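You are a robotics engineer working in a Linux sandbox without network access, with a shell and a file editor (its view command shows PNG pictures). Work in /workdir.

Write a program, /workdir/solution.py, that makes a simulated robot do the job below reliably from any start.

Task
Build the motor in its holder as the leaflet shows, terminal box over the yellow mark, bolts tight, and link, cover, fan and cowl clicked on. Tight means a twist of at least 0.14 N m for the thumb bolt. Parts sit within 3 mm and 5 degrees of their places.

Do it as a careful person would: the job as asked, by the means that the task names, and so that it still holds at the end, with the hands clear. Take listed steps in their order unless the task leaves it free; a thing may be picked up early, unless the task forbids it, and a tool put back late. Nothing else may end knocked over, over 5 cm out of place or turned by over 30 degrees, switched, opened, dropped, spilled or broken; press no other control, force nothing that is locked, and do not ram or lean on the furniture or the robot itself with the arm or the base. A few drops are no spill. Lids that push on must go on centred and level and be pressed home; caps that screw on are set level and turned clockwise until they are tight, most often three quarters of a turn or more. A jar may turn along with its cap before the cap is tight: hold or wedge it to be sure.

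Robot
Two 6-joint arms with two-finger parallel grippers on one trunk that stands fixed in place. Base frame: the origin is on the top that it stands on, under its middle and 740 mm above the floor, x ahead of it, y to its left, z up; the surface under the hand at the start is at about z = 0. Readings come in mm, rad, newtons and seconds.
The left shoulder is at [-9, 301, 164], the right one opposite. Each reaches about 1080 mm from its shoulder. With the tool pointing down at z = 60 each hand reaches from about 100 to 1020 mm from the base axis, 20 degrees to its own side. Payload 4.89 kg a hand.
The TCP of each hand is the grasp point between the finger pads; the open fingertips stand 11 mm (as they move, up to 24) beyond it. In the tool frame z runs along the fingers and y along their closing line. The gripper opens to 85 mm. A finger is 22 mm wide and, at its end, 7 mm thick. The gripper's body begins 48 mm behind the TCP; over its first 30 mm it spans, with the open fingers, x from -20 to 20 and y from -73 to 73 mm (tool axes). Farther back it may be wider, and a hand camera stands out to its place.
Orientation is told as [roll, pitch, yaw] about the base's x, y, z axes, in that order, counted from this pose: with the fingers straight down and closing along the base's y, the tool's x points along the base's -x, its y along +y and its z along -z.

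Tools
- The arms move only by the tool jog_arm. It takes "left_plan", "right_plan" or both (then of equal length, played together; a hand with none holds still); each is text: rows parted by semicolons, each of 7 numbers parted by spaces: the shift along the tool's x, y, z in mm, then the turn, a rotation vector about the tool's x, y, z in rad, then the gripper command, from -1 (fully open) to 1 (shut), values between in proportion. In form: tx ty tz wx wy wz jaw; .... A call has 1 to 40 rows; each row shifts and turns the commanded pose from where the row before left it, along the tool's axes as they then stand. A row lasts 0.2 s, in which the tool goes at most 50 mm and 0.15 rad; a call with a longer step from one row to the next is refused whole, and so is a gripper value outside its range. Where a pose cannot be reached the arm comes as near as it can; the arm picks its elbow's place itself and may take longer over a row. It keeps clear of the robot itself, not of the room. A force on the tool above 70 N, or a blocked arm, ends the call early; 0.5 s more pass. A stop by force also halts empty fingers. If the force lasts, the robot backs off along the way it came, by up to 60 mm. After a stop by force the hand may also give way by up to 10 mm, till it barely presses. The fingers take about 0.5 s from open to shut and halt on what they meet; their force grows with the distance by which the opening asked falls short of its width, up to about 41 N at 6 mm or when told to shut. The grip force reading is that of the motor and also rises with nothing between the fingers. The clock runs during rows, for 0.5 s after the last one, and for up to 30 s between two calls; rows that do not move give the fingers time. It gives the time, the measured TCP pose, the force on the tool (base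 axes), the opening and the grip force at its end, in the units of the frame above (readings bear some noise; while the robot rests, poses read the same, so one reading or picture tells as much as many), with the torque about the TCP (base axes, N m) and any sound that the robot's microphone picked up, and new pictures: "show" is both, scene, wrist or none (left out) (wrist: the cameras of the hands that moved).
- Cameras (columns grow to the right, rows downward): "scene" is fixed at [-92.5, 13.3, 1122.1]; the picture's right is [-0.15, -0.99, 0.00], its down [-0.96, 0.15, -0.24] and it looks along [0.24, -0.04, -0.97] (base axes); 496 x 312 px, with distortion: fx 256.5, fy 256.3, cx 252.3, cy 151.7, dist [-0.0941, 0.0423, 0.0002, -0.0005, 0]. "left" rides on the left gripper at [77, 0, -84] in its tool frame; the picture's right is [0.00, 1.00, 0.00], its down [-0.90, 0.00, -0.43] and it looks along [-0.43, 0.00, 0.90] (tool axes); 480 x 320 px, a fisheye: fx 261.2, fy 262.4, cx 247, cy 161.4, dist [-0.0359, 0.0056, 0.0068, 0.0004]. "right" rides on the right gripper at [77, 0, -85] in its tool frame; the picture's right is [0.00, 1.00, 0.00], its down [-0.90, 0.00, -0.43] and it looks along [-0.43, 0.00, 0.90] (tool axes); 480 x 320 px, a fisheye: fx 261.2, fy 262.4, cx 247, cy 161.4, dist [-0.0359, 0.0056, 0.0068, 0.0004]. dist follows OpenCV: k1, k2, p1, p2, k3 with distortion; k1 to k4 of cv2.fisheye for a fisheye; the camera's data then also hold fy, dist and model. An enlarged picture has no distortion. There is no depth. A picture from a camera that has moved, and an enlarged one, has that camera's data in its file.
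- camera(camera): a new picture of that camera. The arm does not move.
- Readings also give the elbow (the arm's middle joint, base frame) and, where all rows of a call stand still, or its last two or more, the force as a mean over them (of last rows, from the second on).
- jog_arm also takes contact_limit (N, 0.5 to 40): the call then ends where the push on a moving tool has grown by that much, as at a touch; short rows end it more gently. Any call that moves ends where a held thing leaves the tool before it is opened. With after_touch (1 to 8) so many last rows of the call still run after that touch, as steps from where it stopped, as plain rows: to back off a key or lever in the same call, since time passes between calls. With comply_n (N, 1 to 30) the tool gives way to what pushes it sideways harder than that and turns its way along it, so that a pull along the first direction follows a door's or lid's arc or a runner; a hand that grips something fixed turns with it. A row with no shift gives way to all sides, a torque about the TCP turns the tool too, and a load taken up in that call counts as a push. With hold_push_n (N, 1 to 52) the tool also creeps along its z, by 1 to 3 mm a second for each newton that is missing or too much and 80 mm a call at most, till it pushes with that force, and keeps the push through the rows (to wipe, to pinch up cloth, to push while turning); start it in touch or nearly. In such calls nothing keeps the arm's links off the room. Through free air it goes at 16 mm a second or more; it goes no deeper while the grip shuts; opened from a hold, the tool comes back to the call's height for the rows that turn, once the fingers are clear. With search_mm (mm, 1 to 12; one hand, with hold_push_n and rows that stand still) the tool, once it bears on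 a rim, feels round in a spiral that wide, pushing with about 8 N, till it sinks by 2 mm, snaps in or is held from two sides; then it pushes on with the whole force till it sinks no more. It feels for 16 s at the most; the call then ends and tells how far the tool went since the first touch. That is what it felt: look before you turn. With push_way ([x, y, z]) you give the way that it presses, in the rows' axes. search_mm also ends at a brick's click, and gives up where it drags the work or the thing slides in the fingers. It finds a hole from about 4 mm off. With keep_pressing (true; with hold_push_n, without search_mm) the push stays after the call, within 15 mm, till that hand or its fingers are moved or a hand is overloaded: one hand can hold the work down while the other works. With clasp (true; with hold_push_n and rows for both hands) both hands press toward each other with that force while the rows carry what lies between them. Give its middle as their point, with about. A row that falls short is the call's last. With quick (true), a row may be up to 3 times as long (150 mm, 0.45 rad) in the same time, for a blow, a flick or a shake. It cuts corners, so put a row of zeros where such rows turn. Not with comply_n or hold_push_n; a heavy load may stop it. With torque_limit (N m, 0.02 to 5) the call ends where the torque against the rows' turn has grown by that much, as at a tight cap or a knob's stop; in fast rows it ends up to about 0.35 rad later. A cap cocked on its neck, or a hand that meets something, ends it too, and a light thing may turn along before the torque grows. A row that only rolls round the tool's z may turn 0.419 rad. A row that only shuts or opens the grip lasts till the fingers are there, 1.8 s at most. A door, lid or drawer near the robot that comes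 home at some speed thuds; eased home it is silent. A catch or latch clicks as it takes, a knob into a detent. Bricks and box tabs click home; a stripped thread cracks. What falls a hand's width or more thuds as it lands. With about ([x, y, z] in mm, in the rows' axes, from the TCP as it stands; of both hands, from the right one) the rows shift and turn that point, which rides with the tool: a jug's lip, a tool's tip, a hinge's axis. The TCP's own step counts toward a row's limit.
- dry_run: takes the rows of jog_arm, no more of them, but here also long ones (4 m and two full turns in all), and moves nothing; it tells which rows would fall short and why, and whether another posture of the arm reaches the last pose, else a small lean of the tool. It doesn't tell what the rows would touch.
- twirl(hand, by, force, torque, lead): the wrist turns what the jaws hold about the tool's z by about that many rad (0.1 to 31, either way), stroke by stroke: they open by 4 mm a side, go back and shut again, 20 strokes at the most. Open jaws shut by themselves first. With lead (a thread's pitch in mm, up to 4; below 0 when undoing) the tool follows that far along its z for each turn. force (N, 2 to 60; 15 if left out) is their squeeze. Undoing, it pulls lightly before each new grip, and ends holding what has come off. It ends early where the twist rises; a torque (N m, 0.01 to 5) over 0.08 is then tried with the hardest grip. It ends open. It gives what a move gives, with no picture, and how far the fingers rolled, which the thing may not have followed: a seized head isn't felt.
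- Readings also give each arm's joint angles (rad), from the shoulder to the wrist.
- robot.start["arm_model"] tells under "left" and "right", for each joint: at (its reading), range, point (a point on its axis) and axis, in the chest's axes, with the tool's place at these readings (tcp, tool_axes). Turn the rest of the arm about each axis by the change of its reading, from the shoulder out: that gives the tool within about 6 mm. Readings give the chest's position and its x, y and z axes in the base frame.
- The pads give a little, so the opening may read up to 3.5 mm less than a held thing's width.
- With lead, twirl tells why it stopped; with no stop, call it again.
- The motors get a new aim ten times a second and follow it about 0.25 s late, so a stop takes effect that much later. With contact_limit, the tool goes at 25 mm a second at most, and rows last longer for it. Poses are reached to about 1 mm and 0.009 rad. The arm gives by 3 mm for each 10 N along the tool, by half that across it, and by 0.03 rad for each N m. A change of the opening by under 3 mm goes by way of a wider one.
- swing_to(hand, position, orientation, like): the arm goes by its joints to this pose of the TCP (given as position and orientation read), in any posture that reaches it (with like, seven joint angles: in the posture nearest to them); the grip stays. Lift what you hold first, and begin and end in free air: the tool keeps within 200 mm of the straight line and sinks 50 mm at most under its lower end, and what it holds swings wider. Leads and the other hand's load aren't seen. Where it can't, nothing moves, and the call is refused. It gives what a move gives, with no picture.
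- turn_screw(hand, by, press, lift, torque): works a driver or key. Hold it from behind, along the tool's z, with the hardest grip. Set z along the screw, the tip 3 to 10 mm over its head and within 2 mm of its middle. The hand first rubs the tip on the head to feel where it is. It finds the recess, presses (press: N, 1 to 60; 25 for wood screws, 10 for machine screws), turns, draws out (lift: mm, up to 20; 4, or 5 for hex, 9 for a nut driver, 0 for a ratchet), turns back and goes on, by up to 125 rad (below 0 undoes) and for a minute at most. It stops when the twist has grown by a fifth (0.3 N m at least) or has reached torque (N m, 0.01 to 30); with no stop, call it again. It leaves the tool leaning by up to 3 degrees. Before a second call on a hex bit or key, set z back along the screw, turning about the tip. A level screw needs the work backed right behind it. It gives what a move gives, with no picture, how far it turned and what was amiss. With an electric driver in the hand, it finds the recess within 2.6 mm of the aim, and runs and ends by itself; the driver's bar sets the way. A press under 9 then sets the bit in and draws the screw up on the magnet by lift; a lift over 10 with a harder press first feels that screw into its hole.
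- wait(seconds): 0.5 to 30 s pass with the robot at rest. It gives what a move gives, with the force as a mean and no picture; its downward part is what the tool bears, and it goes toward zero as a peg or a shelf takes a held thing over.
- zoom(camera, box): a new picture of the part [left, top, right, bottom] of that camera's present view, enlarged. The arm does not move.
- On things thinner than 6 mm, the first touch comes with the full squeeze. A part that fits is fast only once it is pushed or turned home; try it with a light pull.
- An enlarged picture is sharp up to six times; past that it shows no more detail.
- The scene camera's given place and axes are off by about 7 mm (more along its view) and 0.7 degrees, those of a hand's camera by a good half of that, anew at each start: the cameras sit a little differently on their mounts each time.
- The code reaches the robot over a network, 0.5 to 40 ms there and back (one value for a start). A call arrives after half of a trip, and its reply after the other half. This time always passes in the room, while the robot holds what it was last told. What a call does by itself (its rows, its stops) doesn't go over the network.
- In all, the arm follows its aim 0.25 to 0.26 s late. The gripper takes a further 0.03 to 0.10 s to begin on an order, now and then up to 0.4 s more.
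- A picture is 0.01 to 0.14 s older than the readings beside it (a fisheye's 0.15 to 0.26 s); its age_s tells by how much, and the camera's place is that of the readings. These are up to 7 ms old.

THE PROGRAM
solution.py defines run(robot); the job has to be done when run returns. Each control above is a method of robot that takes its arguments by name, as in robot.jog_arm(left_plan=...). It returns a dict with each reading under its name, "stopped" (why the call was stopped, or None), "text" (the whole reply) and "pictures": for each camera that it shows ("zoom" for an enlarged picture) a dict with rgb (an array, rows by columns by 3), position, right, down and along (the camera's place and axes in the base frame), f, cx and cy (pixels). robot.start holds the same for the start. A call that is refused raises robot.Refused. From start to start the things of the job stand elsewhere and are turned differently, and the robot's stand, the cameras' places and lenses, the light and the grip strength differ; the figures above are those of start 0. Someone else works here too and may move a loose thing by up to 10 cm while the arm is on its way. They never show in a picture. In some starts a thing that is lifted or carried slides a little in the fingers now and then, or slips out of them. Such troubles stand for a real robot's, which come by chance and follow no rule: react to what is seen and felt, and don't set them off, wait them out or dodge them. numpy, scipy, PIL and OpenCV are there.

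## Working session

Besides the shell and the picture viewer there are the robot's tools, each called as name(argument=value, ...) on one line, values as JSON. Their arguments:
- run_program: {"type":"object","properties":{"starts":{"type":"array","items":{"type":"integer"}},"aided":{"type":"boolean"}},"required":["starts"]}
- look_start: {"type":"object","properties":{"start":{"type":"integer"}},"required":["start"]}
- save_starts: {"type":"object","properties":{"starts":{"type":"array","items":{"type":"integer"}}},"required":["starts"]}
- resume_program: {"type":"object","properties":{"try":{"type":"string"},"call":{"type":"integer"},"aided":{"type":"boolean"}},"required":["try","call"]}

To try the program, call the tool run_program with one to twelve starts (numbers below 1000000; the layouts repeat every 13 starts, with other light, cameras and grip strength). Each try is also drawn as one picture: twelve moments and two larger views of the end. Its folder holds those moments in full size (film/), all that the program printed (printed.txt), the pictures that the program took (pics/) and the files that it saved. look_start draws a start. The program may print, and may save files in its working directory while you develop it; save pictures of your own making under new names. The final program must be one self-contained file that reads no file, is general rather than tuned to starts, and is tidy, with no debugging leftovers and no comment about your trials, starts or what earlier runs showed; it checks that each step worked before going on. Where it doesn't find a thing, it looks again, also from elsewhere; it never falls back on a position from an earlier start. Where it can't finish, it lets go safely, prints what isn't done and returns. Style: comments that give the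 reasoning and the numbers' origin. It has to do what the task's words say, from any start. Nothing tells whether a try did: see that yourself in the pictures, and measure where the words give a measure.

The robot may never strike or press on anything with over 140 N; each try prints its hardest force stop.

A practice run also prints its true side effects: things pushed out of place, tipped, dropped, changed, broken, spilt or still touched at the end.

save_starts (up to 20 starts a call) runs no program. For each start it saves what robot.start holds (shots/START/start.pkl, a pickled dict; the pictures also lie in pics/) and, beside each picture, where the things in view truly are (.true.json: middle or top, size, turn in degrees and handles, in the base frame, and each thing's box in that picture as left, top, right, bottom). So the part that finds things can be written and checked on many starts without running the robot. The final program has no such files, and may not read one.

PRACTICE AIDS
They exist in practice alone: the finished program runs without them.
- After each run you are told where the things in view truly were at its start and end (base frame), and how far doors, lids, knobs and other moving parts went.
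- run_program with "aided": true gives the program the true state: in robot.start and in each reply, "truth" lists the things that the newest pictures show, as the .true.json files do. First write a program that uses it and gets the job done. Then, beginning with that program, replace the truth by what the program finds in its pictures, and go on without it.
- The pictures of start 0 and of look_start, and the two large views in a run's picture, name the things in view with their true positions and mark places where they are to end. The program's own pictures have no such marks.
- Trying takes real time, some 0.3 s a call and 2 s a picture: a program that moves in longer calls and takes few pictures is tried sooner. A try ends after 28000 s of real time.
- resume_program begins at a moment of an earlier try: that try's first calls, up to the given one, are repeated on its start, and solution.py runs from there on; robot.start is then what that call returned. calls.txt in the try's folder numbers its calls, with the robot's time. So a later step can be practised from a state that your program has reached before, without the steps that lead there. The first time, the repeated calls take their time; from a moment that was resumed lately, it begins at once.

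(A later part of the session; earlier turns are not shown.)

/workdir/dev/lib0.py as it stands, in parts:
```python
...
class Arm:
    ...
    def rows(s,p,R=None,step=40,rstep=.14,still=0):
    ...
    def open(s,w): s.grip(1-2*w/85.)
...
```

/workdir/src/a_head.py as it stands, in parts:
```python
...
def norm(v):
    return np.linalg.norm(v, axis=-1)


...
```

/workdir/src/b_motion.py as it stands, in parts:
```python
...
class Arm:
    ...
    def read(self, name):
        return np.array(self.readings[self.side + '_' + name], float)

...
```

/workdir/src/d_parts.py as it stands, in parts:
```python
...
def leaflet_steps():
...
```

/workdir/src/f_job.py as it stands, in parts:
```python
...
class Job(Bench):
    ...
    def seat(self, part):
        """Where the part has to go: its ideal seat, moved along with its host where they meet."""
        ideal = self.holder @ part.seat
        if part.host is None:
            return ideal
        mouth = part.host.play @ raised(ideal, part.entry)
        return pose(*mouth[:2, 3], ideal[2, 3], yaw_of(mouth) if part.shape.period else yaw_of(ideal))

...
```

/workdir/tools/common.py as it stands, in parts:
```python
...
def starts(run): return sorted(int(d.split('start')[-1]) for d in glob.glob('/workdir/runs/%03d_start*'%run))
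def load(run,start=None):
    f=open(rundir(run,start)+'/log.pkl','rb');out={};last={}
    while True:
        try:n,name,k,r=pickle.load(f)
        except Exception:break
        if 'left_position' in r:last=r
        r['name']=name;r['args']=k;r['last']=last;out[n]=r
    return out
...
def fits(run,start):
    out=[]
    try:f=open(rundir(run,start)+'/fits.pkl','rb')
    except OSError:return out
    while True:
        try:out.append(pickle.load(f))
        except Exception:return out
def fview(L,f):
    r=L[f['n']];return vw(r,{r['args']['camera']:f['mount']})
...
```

```bash
cd /workdir; for s in 1 9 11; do echo == $s; grep -E "twirl|torque_limit" runs/022_start$s/out.txt | sed -e "s/{.*}//" | cut -c1-210; done; grep -B12 "first bearing: it does not" runs/022_start9/out.txt | cut -c1-200; grep -c hold_push runs/022*/out.txt; grep -B5 "left the tool" runs/011_start1/out.txt | cut -c1-200
```

```text
== 1
   #319 455s jog_a r [197.9, -19.7, 140.5] [0.0, -0.002, -1.697] F [0.2, -0.9, 0.0] T [0.04, -0.03, -0.04] w 19.7 10.4  
   #323 464s jog_a r [198.4, -19.5, 139.5] [0.001, -0.003, -1.702] F [0.5, 0.2, 3.6] T [0.0, 0.06, 0.0] w 20.1 13.2  
   #327 472s jog_a r [198.2, -20.2, 137.3] [-0.002, -0.005, -1.702] F [-1.1, -1.9, 0.5] T [-0.02, -0.02, 0.03] w 19.7 12.5  
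   #331 481s jog_a r [197.4, -20.3, 136.5] [-0.002, -0.002, -1.703] F [-1.1, 0.1, 2.8] T [-0.04, -0.03, 0.01] w 20.1 13.3  
   #343 499s jog_a r [197.7, 59.9, 140.3] [0.002, 0.0, -1.156] F [0.4, -1.8, 2.8] T [0.02, 0.0, 0.02] w 19.9 13.8  
   #347 507s jog_a r [197.4, 59.9, 138.7] [0.002, 0.002, -1.152] F [0.0, -0.1, 1.0] T [0.01, 0.01, 0.0] w 19.5 12.7  
   #351 514s jog_a r [197.4, 60.4, 137.5] [-0.002, -0.004, -1.154] F [0.0, -0.7, 1.4] T [-0.01, 0.01, -0.05] w 19.4 13.1  
   #355 521s jog_a r [197.5, 60.2, 136.6] [0.0, -0.003, -1.15] F [0.2, 0.1, 0.5] T [0.02, -0.05, -0.05] w 19.9 13.5  
   #359 529s jog_a r [197.5, 60.5, 135.2] [0.0, -0.002, -1.148] F [0.5, -0.1, 0.2] T [0.02, 0.02, -0.01] w 19.8 10.7  
   #371 568s twirl r [199.0, 60.4, 136.9] [0.003, 0.005, 0.944] F [-0.49, -0.15, 0.12] T [-0.02, 0.0, 0.03] w 29.2 0.0  fingers rolled: 4.014 | strokes: 4 | stopped: the twist at the wrist rose to the torque as
   #380 599s twirl r [197.6, -20.4, 137.0] [-0.002, -0.005, 0.646] F [0.38, 0.29, -0.07] T [-0.03, 0.0, -0.01] w 29.2 0.0  fingers rolled: 2.862 | strokes: 4 | stopped: the twist at the wrist rose to the torque
   #390 619s twirl r [198.1, 60.2, 138.2] [-0.002, 0.005, 0.908] F [-0.41, 0.06, 0.07] T [0.0, 0.01, -0.03] w 29.2 0.2  fingers rolled: 0.035 | strokes: 2 | stopped: the twist at the wrist rose to the torque as
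== 9
   #292 391s jog_a r [148.0, -71.4, 140.3] [-0.002, 0.002, -1.704] F [-0.5, -1.0, 0.0] T [0.01, -0.03, 0.03] w 20.2 16.5  
   #296 399s jog_a r [147.4, -71.2, 139.0] [0.0, 0.0, -1.702] F [1.3, 0.6, -0.3] T [-0.01, -0.03, 0.03] w 19.2 13.1  
   #300 408s jog_a r [147.3, -70.8, 137.6] [0.0, -0.002, -1.709] F [0.4, -1.5, 3.4] T [-0.02, 0.01, -0.01] w 19.7 16.0  
   #304 416s jog_a r [147.2, -70.8, 136.2] [-0.002, -0.003, -1.707] F [0.8, -3.4, 3.8] T [-0.04, 0.04, 0.02] w 19.1 12.3  
   #318 438s jog_a r [149.2, 9.3, 140.0] [-0.002, 0.0, -1.15] F [-1.6, -1.0, -0.7] T [0.0, 0.0, -0.03] w 19.9 16.5  
   #322 446s jog_a r [148.0, 9.4, 140.0] [0.0, 0.0, -1.152] F [0.2, -0.1, 0.2] T [0.01, -0.02, 0.04] w 19.7 15.8  
   #326 453s jog_a r [148.4, 10.0, 137.9] [-0.002, -0.002, -1.15] F [0.1, -1.1, 0.0] T [0.01, 0.01, 0.02] w 19.8 16.0  
   #330 460s jog_a r [148.1, 10.7, 137.8] [0.003, 0.004, -1.152] F [0.9, 2.9, 0.9] T [0.06, 0.01, 0.03] w 19.4 15.8  
   #334 468s jog_a r [148.4, 10.4, 136.5] [-0.006, 0.001, -1.154] F [-0.4, -2.2, 4.6] T [-0.12, 0.02, 0.02] w 19.7 15.4  
   #346 507s twirl r [147.8, 9.1, 137.6] [0.003, 0.002, 0.947] F [-0.18, 0.0, 0.01] T [-0.01, 0.02, 0.01] w 29.2 0.1  fingers rolled: 4.014 | strokes: 4 | stopped: the twist at the wrist rose to the torque aske
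   #355 538s twirl r [147.9, -70.0, 137.2] [0.002, -0.002, 1.555] F [0.13, 0.07, 0.11] T [0.0, -0.01, -0.02] w 29.1 0.0  fingers rolled: 3.299 | strokes: 4 | stopped: the twist at the wrist rose to the torque a
   #363 556s twirl r [147.8, 9.6, 136.6] [0.002, 0.004, 0.9] F [-0.21, 0.06, -0.12] T [-0.01, -0.02, 0.0] w 29.3 0.1  fingers rolled: 0.035 | strokes: 2 | stopped: the twist at the wrist rose to the torque aske
== 11
   #281 389s jog_a r [102.5, 169.6, 140.6] [0.0, 0.0, -1.358] F [0.0, -0.2, 0.6] T [0.0, 0.01, -0.01] w 19.6 18.3  
   #285 397s jog_a r [102.3, 169.9, 139.3] [0.0, -0.002, -1.358] F [-0.3, -0.6, 3.1] T [0.02, 0.04, 0.01] w 20.1 18.7  
   #289 406s jog_a r [102.3, 169.6, 137.6] [-0.002, 0.0, -1.36] F [-0.9, 0.3, 0.6] T [0.03, 0.03, 0.01] w 19.7 17.6  
   #293 414s jog_a r [101.8, 169.5, 135.9] [0.0, -0.002, -1.358] F [1.1, 0.0, 0.6] T [0.01, -0.01, 0.03] w 20.0 18.2  
   #305 432s jog_a r [101.5, 90.0, 139.4] [-0.002, -0.005, -0.981] F [0.6, -3.6, 0.6] T [-0.07, -0.03, 0.02] w 20.0 18.2  
   #309 440s jog_a r [101.3, 90.0, 138.4] [-0.002, -0.004, -0.977] F [-0.2, 0.4, -0.7] T [0.03, -0.02, -0.03] w 20.0 17.4  
   #313 447s jog_a r [101.5, 90.1, 137.5] [0.0, 0.002, -0.977] F [-0.2, 0.6, 0.6] T [0.02, -0.02, -0.01] w 19.8 17.3  
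   #317 454s jog_a r [101.4, 90.0, 136.0] [0.0, 0.002, -0.978] F [1.2, -2.6, -0.4] T [0.0, 0.05, 0.02] w 20.0 18.0  
   #321 462s jog_a r [101.1, 90.6, 134.9] [0.0, 0.002, -0.981] F [0.0, -0.8, -0.6] T [0.04, 0.0, -0.05] w 19.2 17.5  
   #332 498s twirl r [101.8, 90.4, 136.9] [-0.012, -0.009, 1.185] F [0.26, -0.01, -0.02] T [0.03, -0.01, 0.01] w 29.2 0.1  fingers rolled: 3.997 | strokes: 4 | stopped: the twist at the wrist rose to the torque
   #341 529s twirl r [101.6, 170.1, 137.2] [-0.005, 0.0, 1.089] F [-0.01, -0.2, -0.14] T [-0.01, -0.01, 0.01] w 29.4 0.1  fingers rolled: 2.845 | strokes: 4 | stopped: the twist at the wrist rose to the torque 
   #350 547s twirl r [101.7, 89.0, 137.9] [0.002, 0.002, 1.131] F [0.69, 0.06, 0.19] T [-0.03, 0.01, 0.0] w 29.2 0.1  fingers rolled: 0.035 | strokes: 2 | stopped: the twist at the wrist rose to the torque aske
   #77 zoom {'camera': 'right', 'box': [208, 155, 300, 248]}
  FIT sight_held BEARING share 0.68 at [149.58 -27.    66.99] d [ 0.45  1.37 -1.31] rot [ 1.26 -1.77  0.  ] cpu 0.1
   #78 132s jog_a r [149.1, -27.5, 84.3] [-0.014, 0.024, 1.038] F [0.2, 0.3, -0.7] T [0.01, 0.08, 0.0] w 25.3 34.0  
   #79 133s jog_a r [148.2, -30.1, 83.7] [-0.009, 0.031, 1.039] F [-0.1, 0.3, -0.1] T [0.01, 0.0, 0.04] w 25.3 33.5  
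   #80 135s jog_a r [148.3, -31.0, 76.2] [-0.009, 0.031, 1.039] F [-0.3, -0.4, 0.9] T [0.03, -0.02, 0.05] w 25.3 34.1 {'contact_limit': 6} stopped in row 7 (right hand): the force on the tool changed 
   #81 136s jog_a r [147.8, -30.2, 76.2] [-0.007, 0.031, 1.04] F [-1.5, -2.6, 7.2] T [0.06, 0.04, 0.03] w 25.3 33.6  
   #82 137s jog_a r [147.8, -30.3, 76.3] [-0.009, 0.031, 1.038] F [-0.4, -0.3, 0.4] T [-0.02, 0.01, 0.0] w 25.3 34.3  
   #83 138s jog_a r [147.8, -30.3, 76.2] [-0.009, 0.031, 1.038] F [-0.19, 0.07, 0.36] T [-0.01, 0.0, 0.03] w 36.4 0.0  
   #84 139s jog_a r [148.9, -29.6, 101.7] [-0.009, 0.031, 1.038] F [0.9, -0.2, -0.6] T [0.02, -0.01, -0.01] w 36.4 0.0  
   #85 140s jog_a r [148.9, -29.7, 102.1] [-0.009, 0.033, 1.038] F [0.33, -0.04, -0.13] T [-0.05, 0.03, 0.01] w 85.2 0.1  
   #86 zoom {'camera': 'right', 'box': [216, 137, 293, 215]}
  FIT sight_fitted BEARING share 0.83 at [147.16 -31.32  49.75] d [-0.92 -1.42  1.75] rot [-8.55  3.11  0.  ] cpu 0.1
first bearing: it does not sit right
runs/022_start1/out.txt:3
runs/022_start11/out.txt:2
runs/022_start3/out.txt:0
runs/022_start9/out.txt:0
   #40 64s jog_a r [271.7, 340.1, 49.6] [0.002, -0.004, 1.571] F [-0.5, -0.1, 0.6] T [0.01, 0.02, -0.03] w 38.4 0.0  
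   #41 64s jog_a r [271.9, 340.1, 40.6] [0.002, -0.004, 1.571] F [-0.1, 0.3, 0.1] T [0.03, 0.01, 0.0] w 38.4 0.1  
   #42 65s jog_a r [272.0, 339.2, 40.6] [0.002, -0.004, 1.571] F [0.02, -0.29, 0.2] T [0.01, 0.04, 0.01] w 25.7 22.2  
   #43 66s jog_a r [272.0, 339.2, 40.6] [0.002, -0.004, 1.571] F [-0.1, -0.32, 0.21] T [0.01, 0.0, -0.02] w 25.7 22.1  
   #44 68s jog_a r [272.7, 340.1, 81.2] [0.002, -0.004, 1.571] F [-0.2, 0.4, -0.4] T [-0.01, 0.01, -0.01] w 25.7 22.3  
   #45 70s jog_a r [246.3, 221.9, 156.7] [0.002, -0.012, 1.571] F [-0.4, 0.6, 0.5] T [0.02, -0.01, 0.02] w 16.5 0.1  heard: thud | stopped in row 7 (right hand): the held thing left the tool; the comm
```

```bash
cd /workdir; cat > tools/ins.py <<'E'
exec(open('/workdir/tools/common.py').read())
run=int(sys.argv[1]);rows=collections.defaultdict(list);P={p.name:p for p in leaflet_steps()}
for s in starts(run):
    L=load(run,s);F=fits(run,s)
    for a,b in zip(F,F[1:]):
        if 'fitted' in b['why'] and ('held' in a['why'] or 'slid' in a['why']) and a['n']!=b['n']:
            o='';p=P[a['part']];dz=(fview(L,a).tool-a['guesses'][0])[2,3]
            for n in range(a['n']+1,b['n']):
                r=L[n]
                if r['name']!='jog_arm':continue
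                sd='left' if 'left_plan' in r['args'] else 'right'
                if 'contact_limit' in r['args'] or o and r[sd+'_gripper_force']>5:
                    o+=' %s%.1f/%.0f,%.0f%s'%('S' if 'search_mm' in r['args'] else '',r[sd+'_position'][2]-dz-p.seat[2,3],r[sd+'_force'][2],norm(r[sd+'_force'][:2]),'*' if r.get('heard') else '')
            rows[a['part']].append('%d:%s'%(s,o))
for k,v in rows.items():print('%-14s'%k,' | '.join(v))
E
python tools/ins.py 22
```

```text
drive shield   1: 0.8/0,0 0.8/6,1 1.2/-2,2 | 3: -0.2/1,1 -0.2/3,1 0.6/-1,1 | 9: -0.4/0,1 -0.4/2,0 0.2/-0,0 | 11: -0.3/-0,1 -0.4/6,2 -0.3/0,0
first bearing  1: 2.7/1,1 2.6/6,1 2.7/0,0 | 3: 5.6/1,1 5.5/3,1 5.5/0,1 | 9: 3.7/1,0 3.7/7,3 3.8/0,0 | 11: 2.4/1,1 2.2/5,2 2.3/1,1
stator         1: 0.4/-3,1 0.2/5,2 0.4/-2,0 | 3: 0.1/-2,1 0.1/2,0 0.1/-3,1 | 9: 0.3/-2,1 0.1/2,3 0.3/-2,2 | 11: 0.1/-2,1 -0.1/3,1 -0.0/-2,1
link           1: 5.4/0,1 4.8/16,3 5.5/2,1 S-1.4/2,1* | 9: -0.3/0,2* -0.4/20,5 -0.3/3,1 | 11: -0.3/-2,1* -0.7/17,7 -0.4/0,3
cover          1: 5.5/-0,0 -0.0/6,3* -0.0/3,1 | 9: 7.0/1,1 0.1/3,1* 0.1/3,1 | 11: 7.0/0,1 6.6/17,2 6.9/2,1 S0.1/2,2*
rotor          1: 24.3/-2,1 24.1/3,2 24.4/-2,1 S-0.6/6,9 | 9: -0.3/-3,0 -0.3/4,2 -0.0/-2,1 | 11: 42.1/-2,0 41.8/3,1 41.9/0,0 S-0.2/-1,1
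sleeve         1: 7.0/0,0 6.9/7,1 7.0/0,0 | 9: 6.1/0,1 6.0/6,2 6.1/1,1 | 11: 8.5/1,1 8.4/7,4 8.5/-1,0
second bearing 1: -0.4/2,1 -0.2/5,3 0.2/1,1 | 9: 0.2/1,1 0.4/8,3 0.7/1,3 | 11: -0.1/0,1 -0.2/6,1 -0.1/0,0
rear shield    1: 0.9/-2,1 0.0/-1,1 1.5/-1,1 | 9: -0.0/1,1 0.1/7,3 0.1/1,1 | 11: -0.2/1,0 -0.2/6,1 -0.2/0,1
first bolt     1: 0.4/-0,2 0.4/4,2 0.4/1,1 | 9: -0.0/-1,1 -0.2/1,2 -0.2/5,1 -0.1/1,2 | 11: 0.2/1,1 0.2/5,2 0.3/0,2
second bolt    1: 2.0/1,2 2.0/1,0 2.0/6,1 2.0/0,2 | 9: 0.2/1,1 0.2/5,2 0.2/0,1 | 11: -0.0/2,1 -0.0/-0,1 -0.0/4,1 0.1/1,2
fan            1: 0.2/0,1* 0.1/19,7 0.1/4,4 | 9: 0.3/1,1* 0.2/18,3 0.1/0,2 | 11: -0.0/0,0* -0.1/18,2 -0.0/1,0
cowl           1: 3.5/1,1 -1.4/6,4* -1.3/1,3 | 9: -0.8/-1,2* -0.8/16,9 -0.6/-2,2 | 11: -1.0/1,1* -1.1/15,4 -1.1/1,1
```

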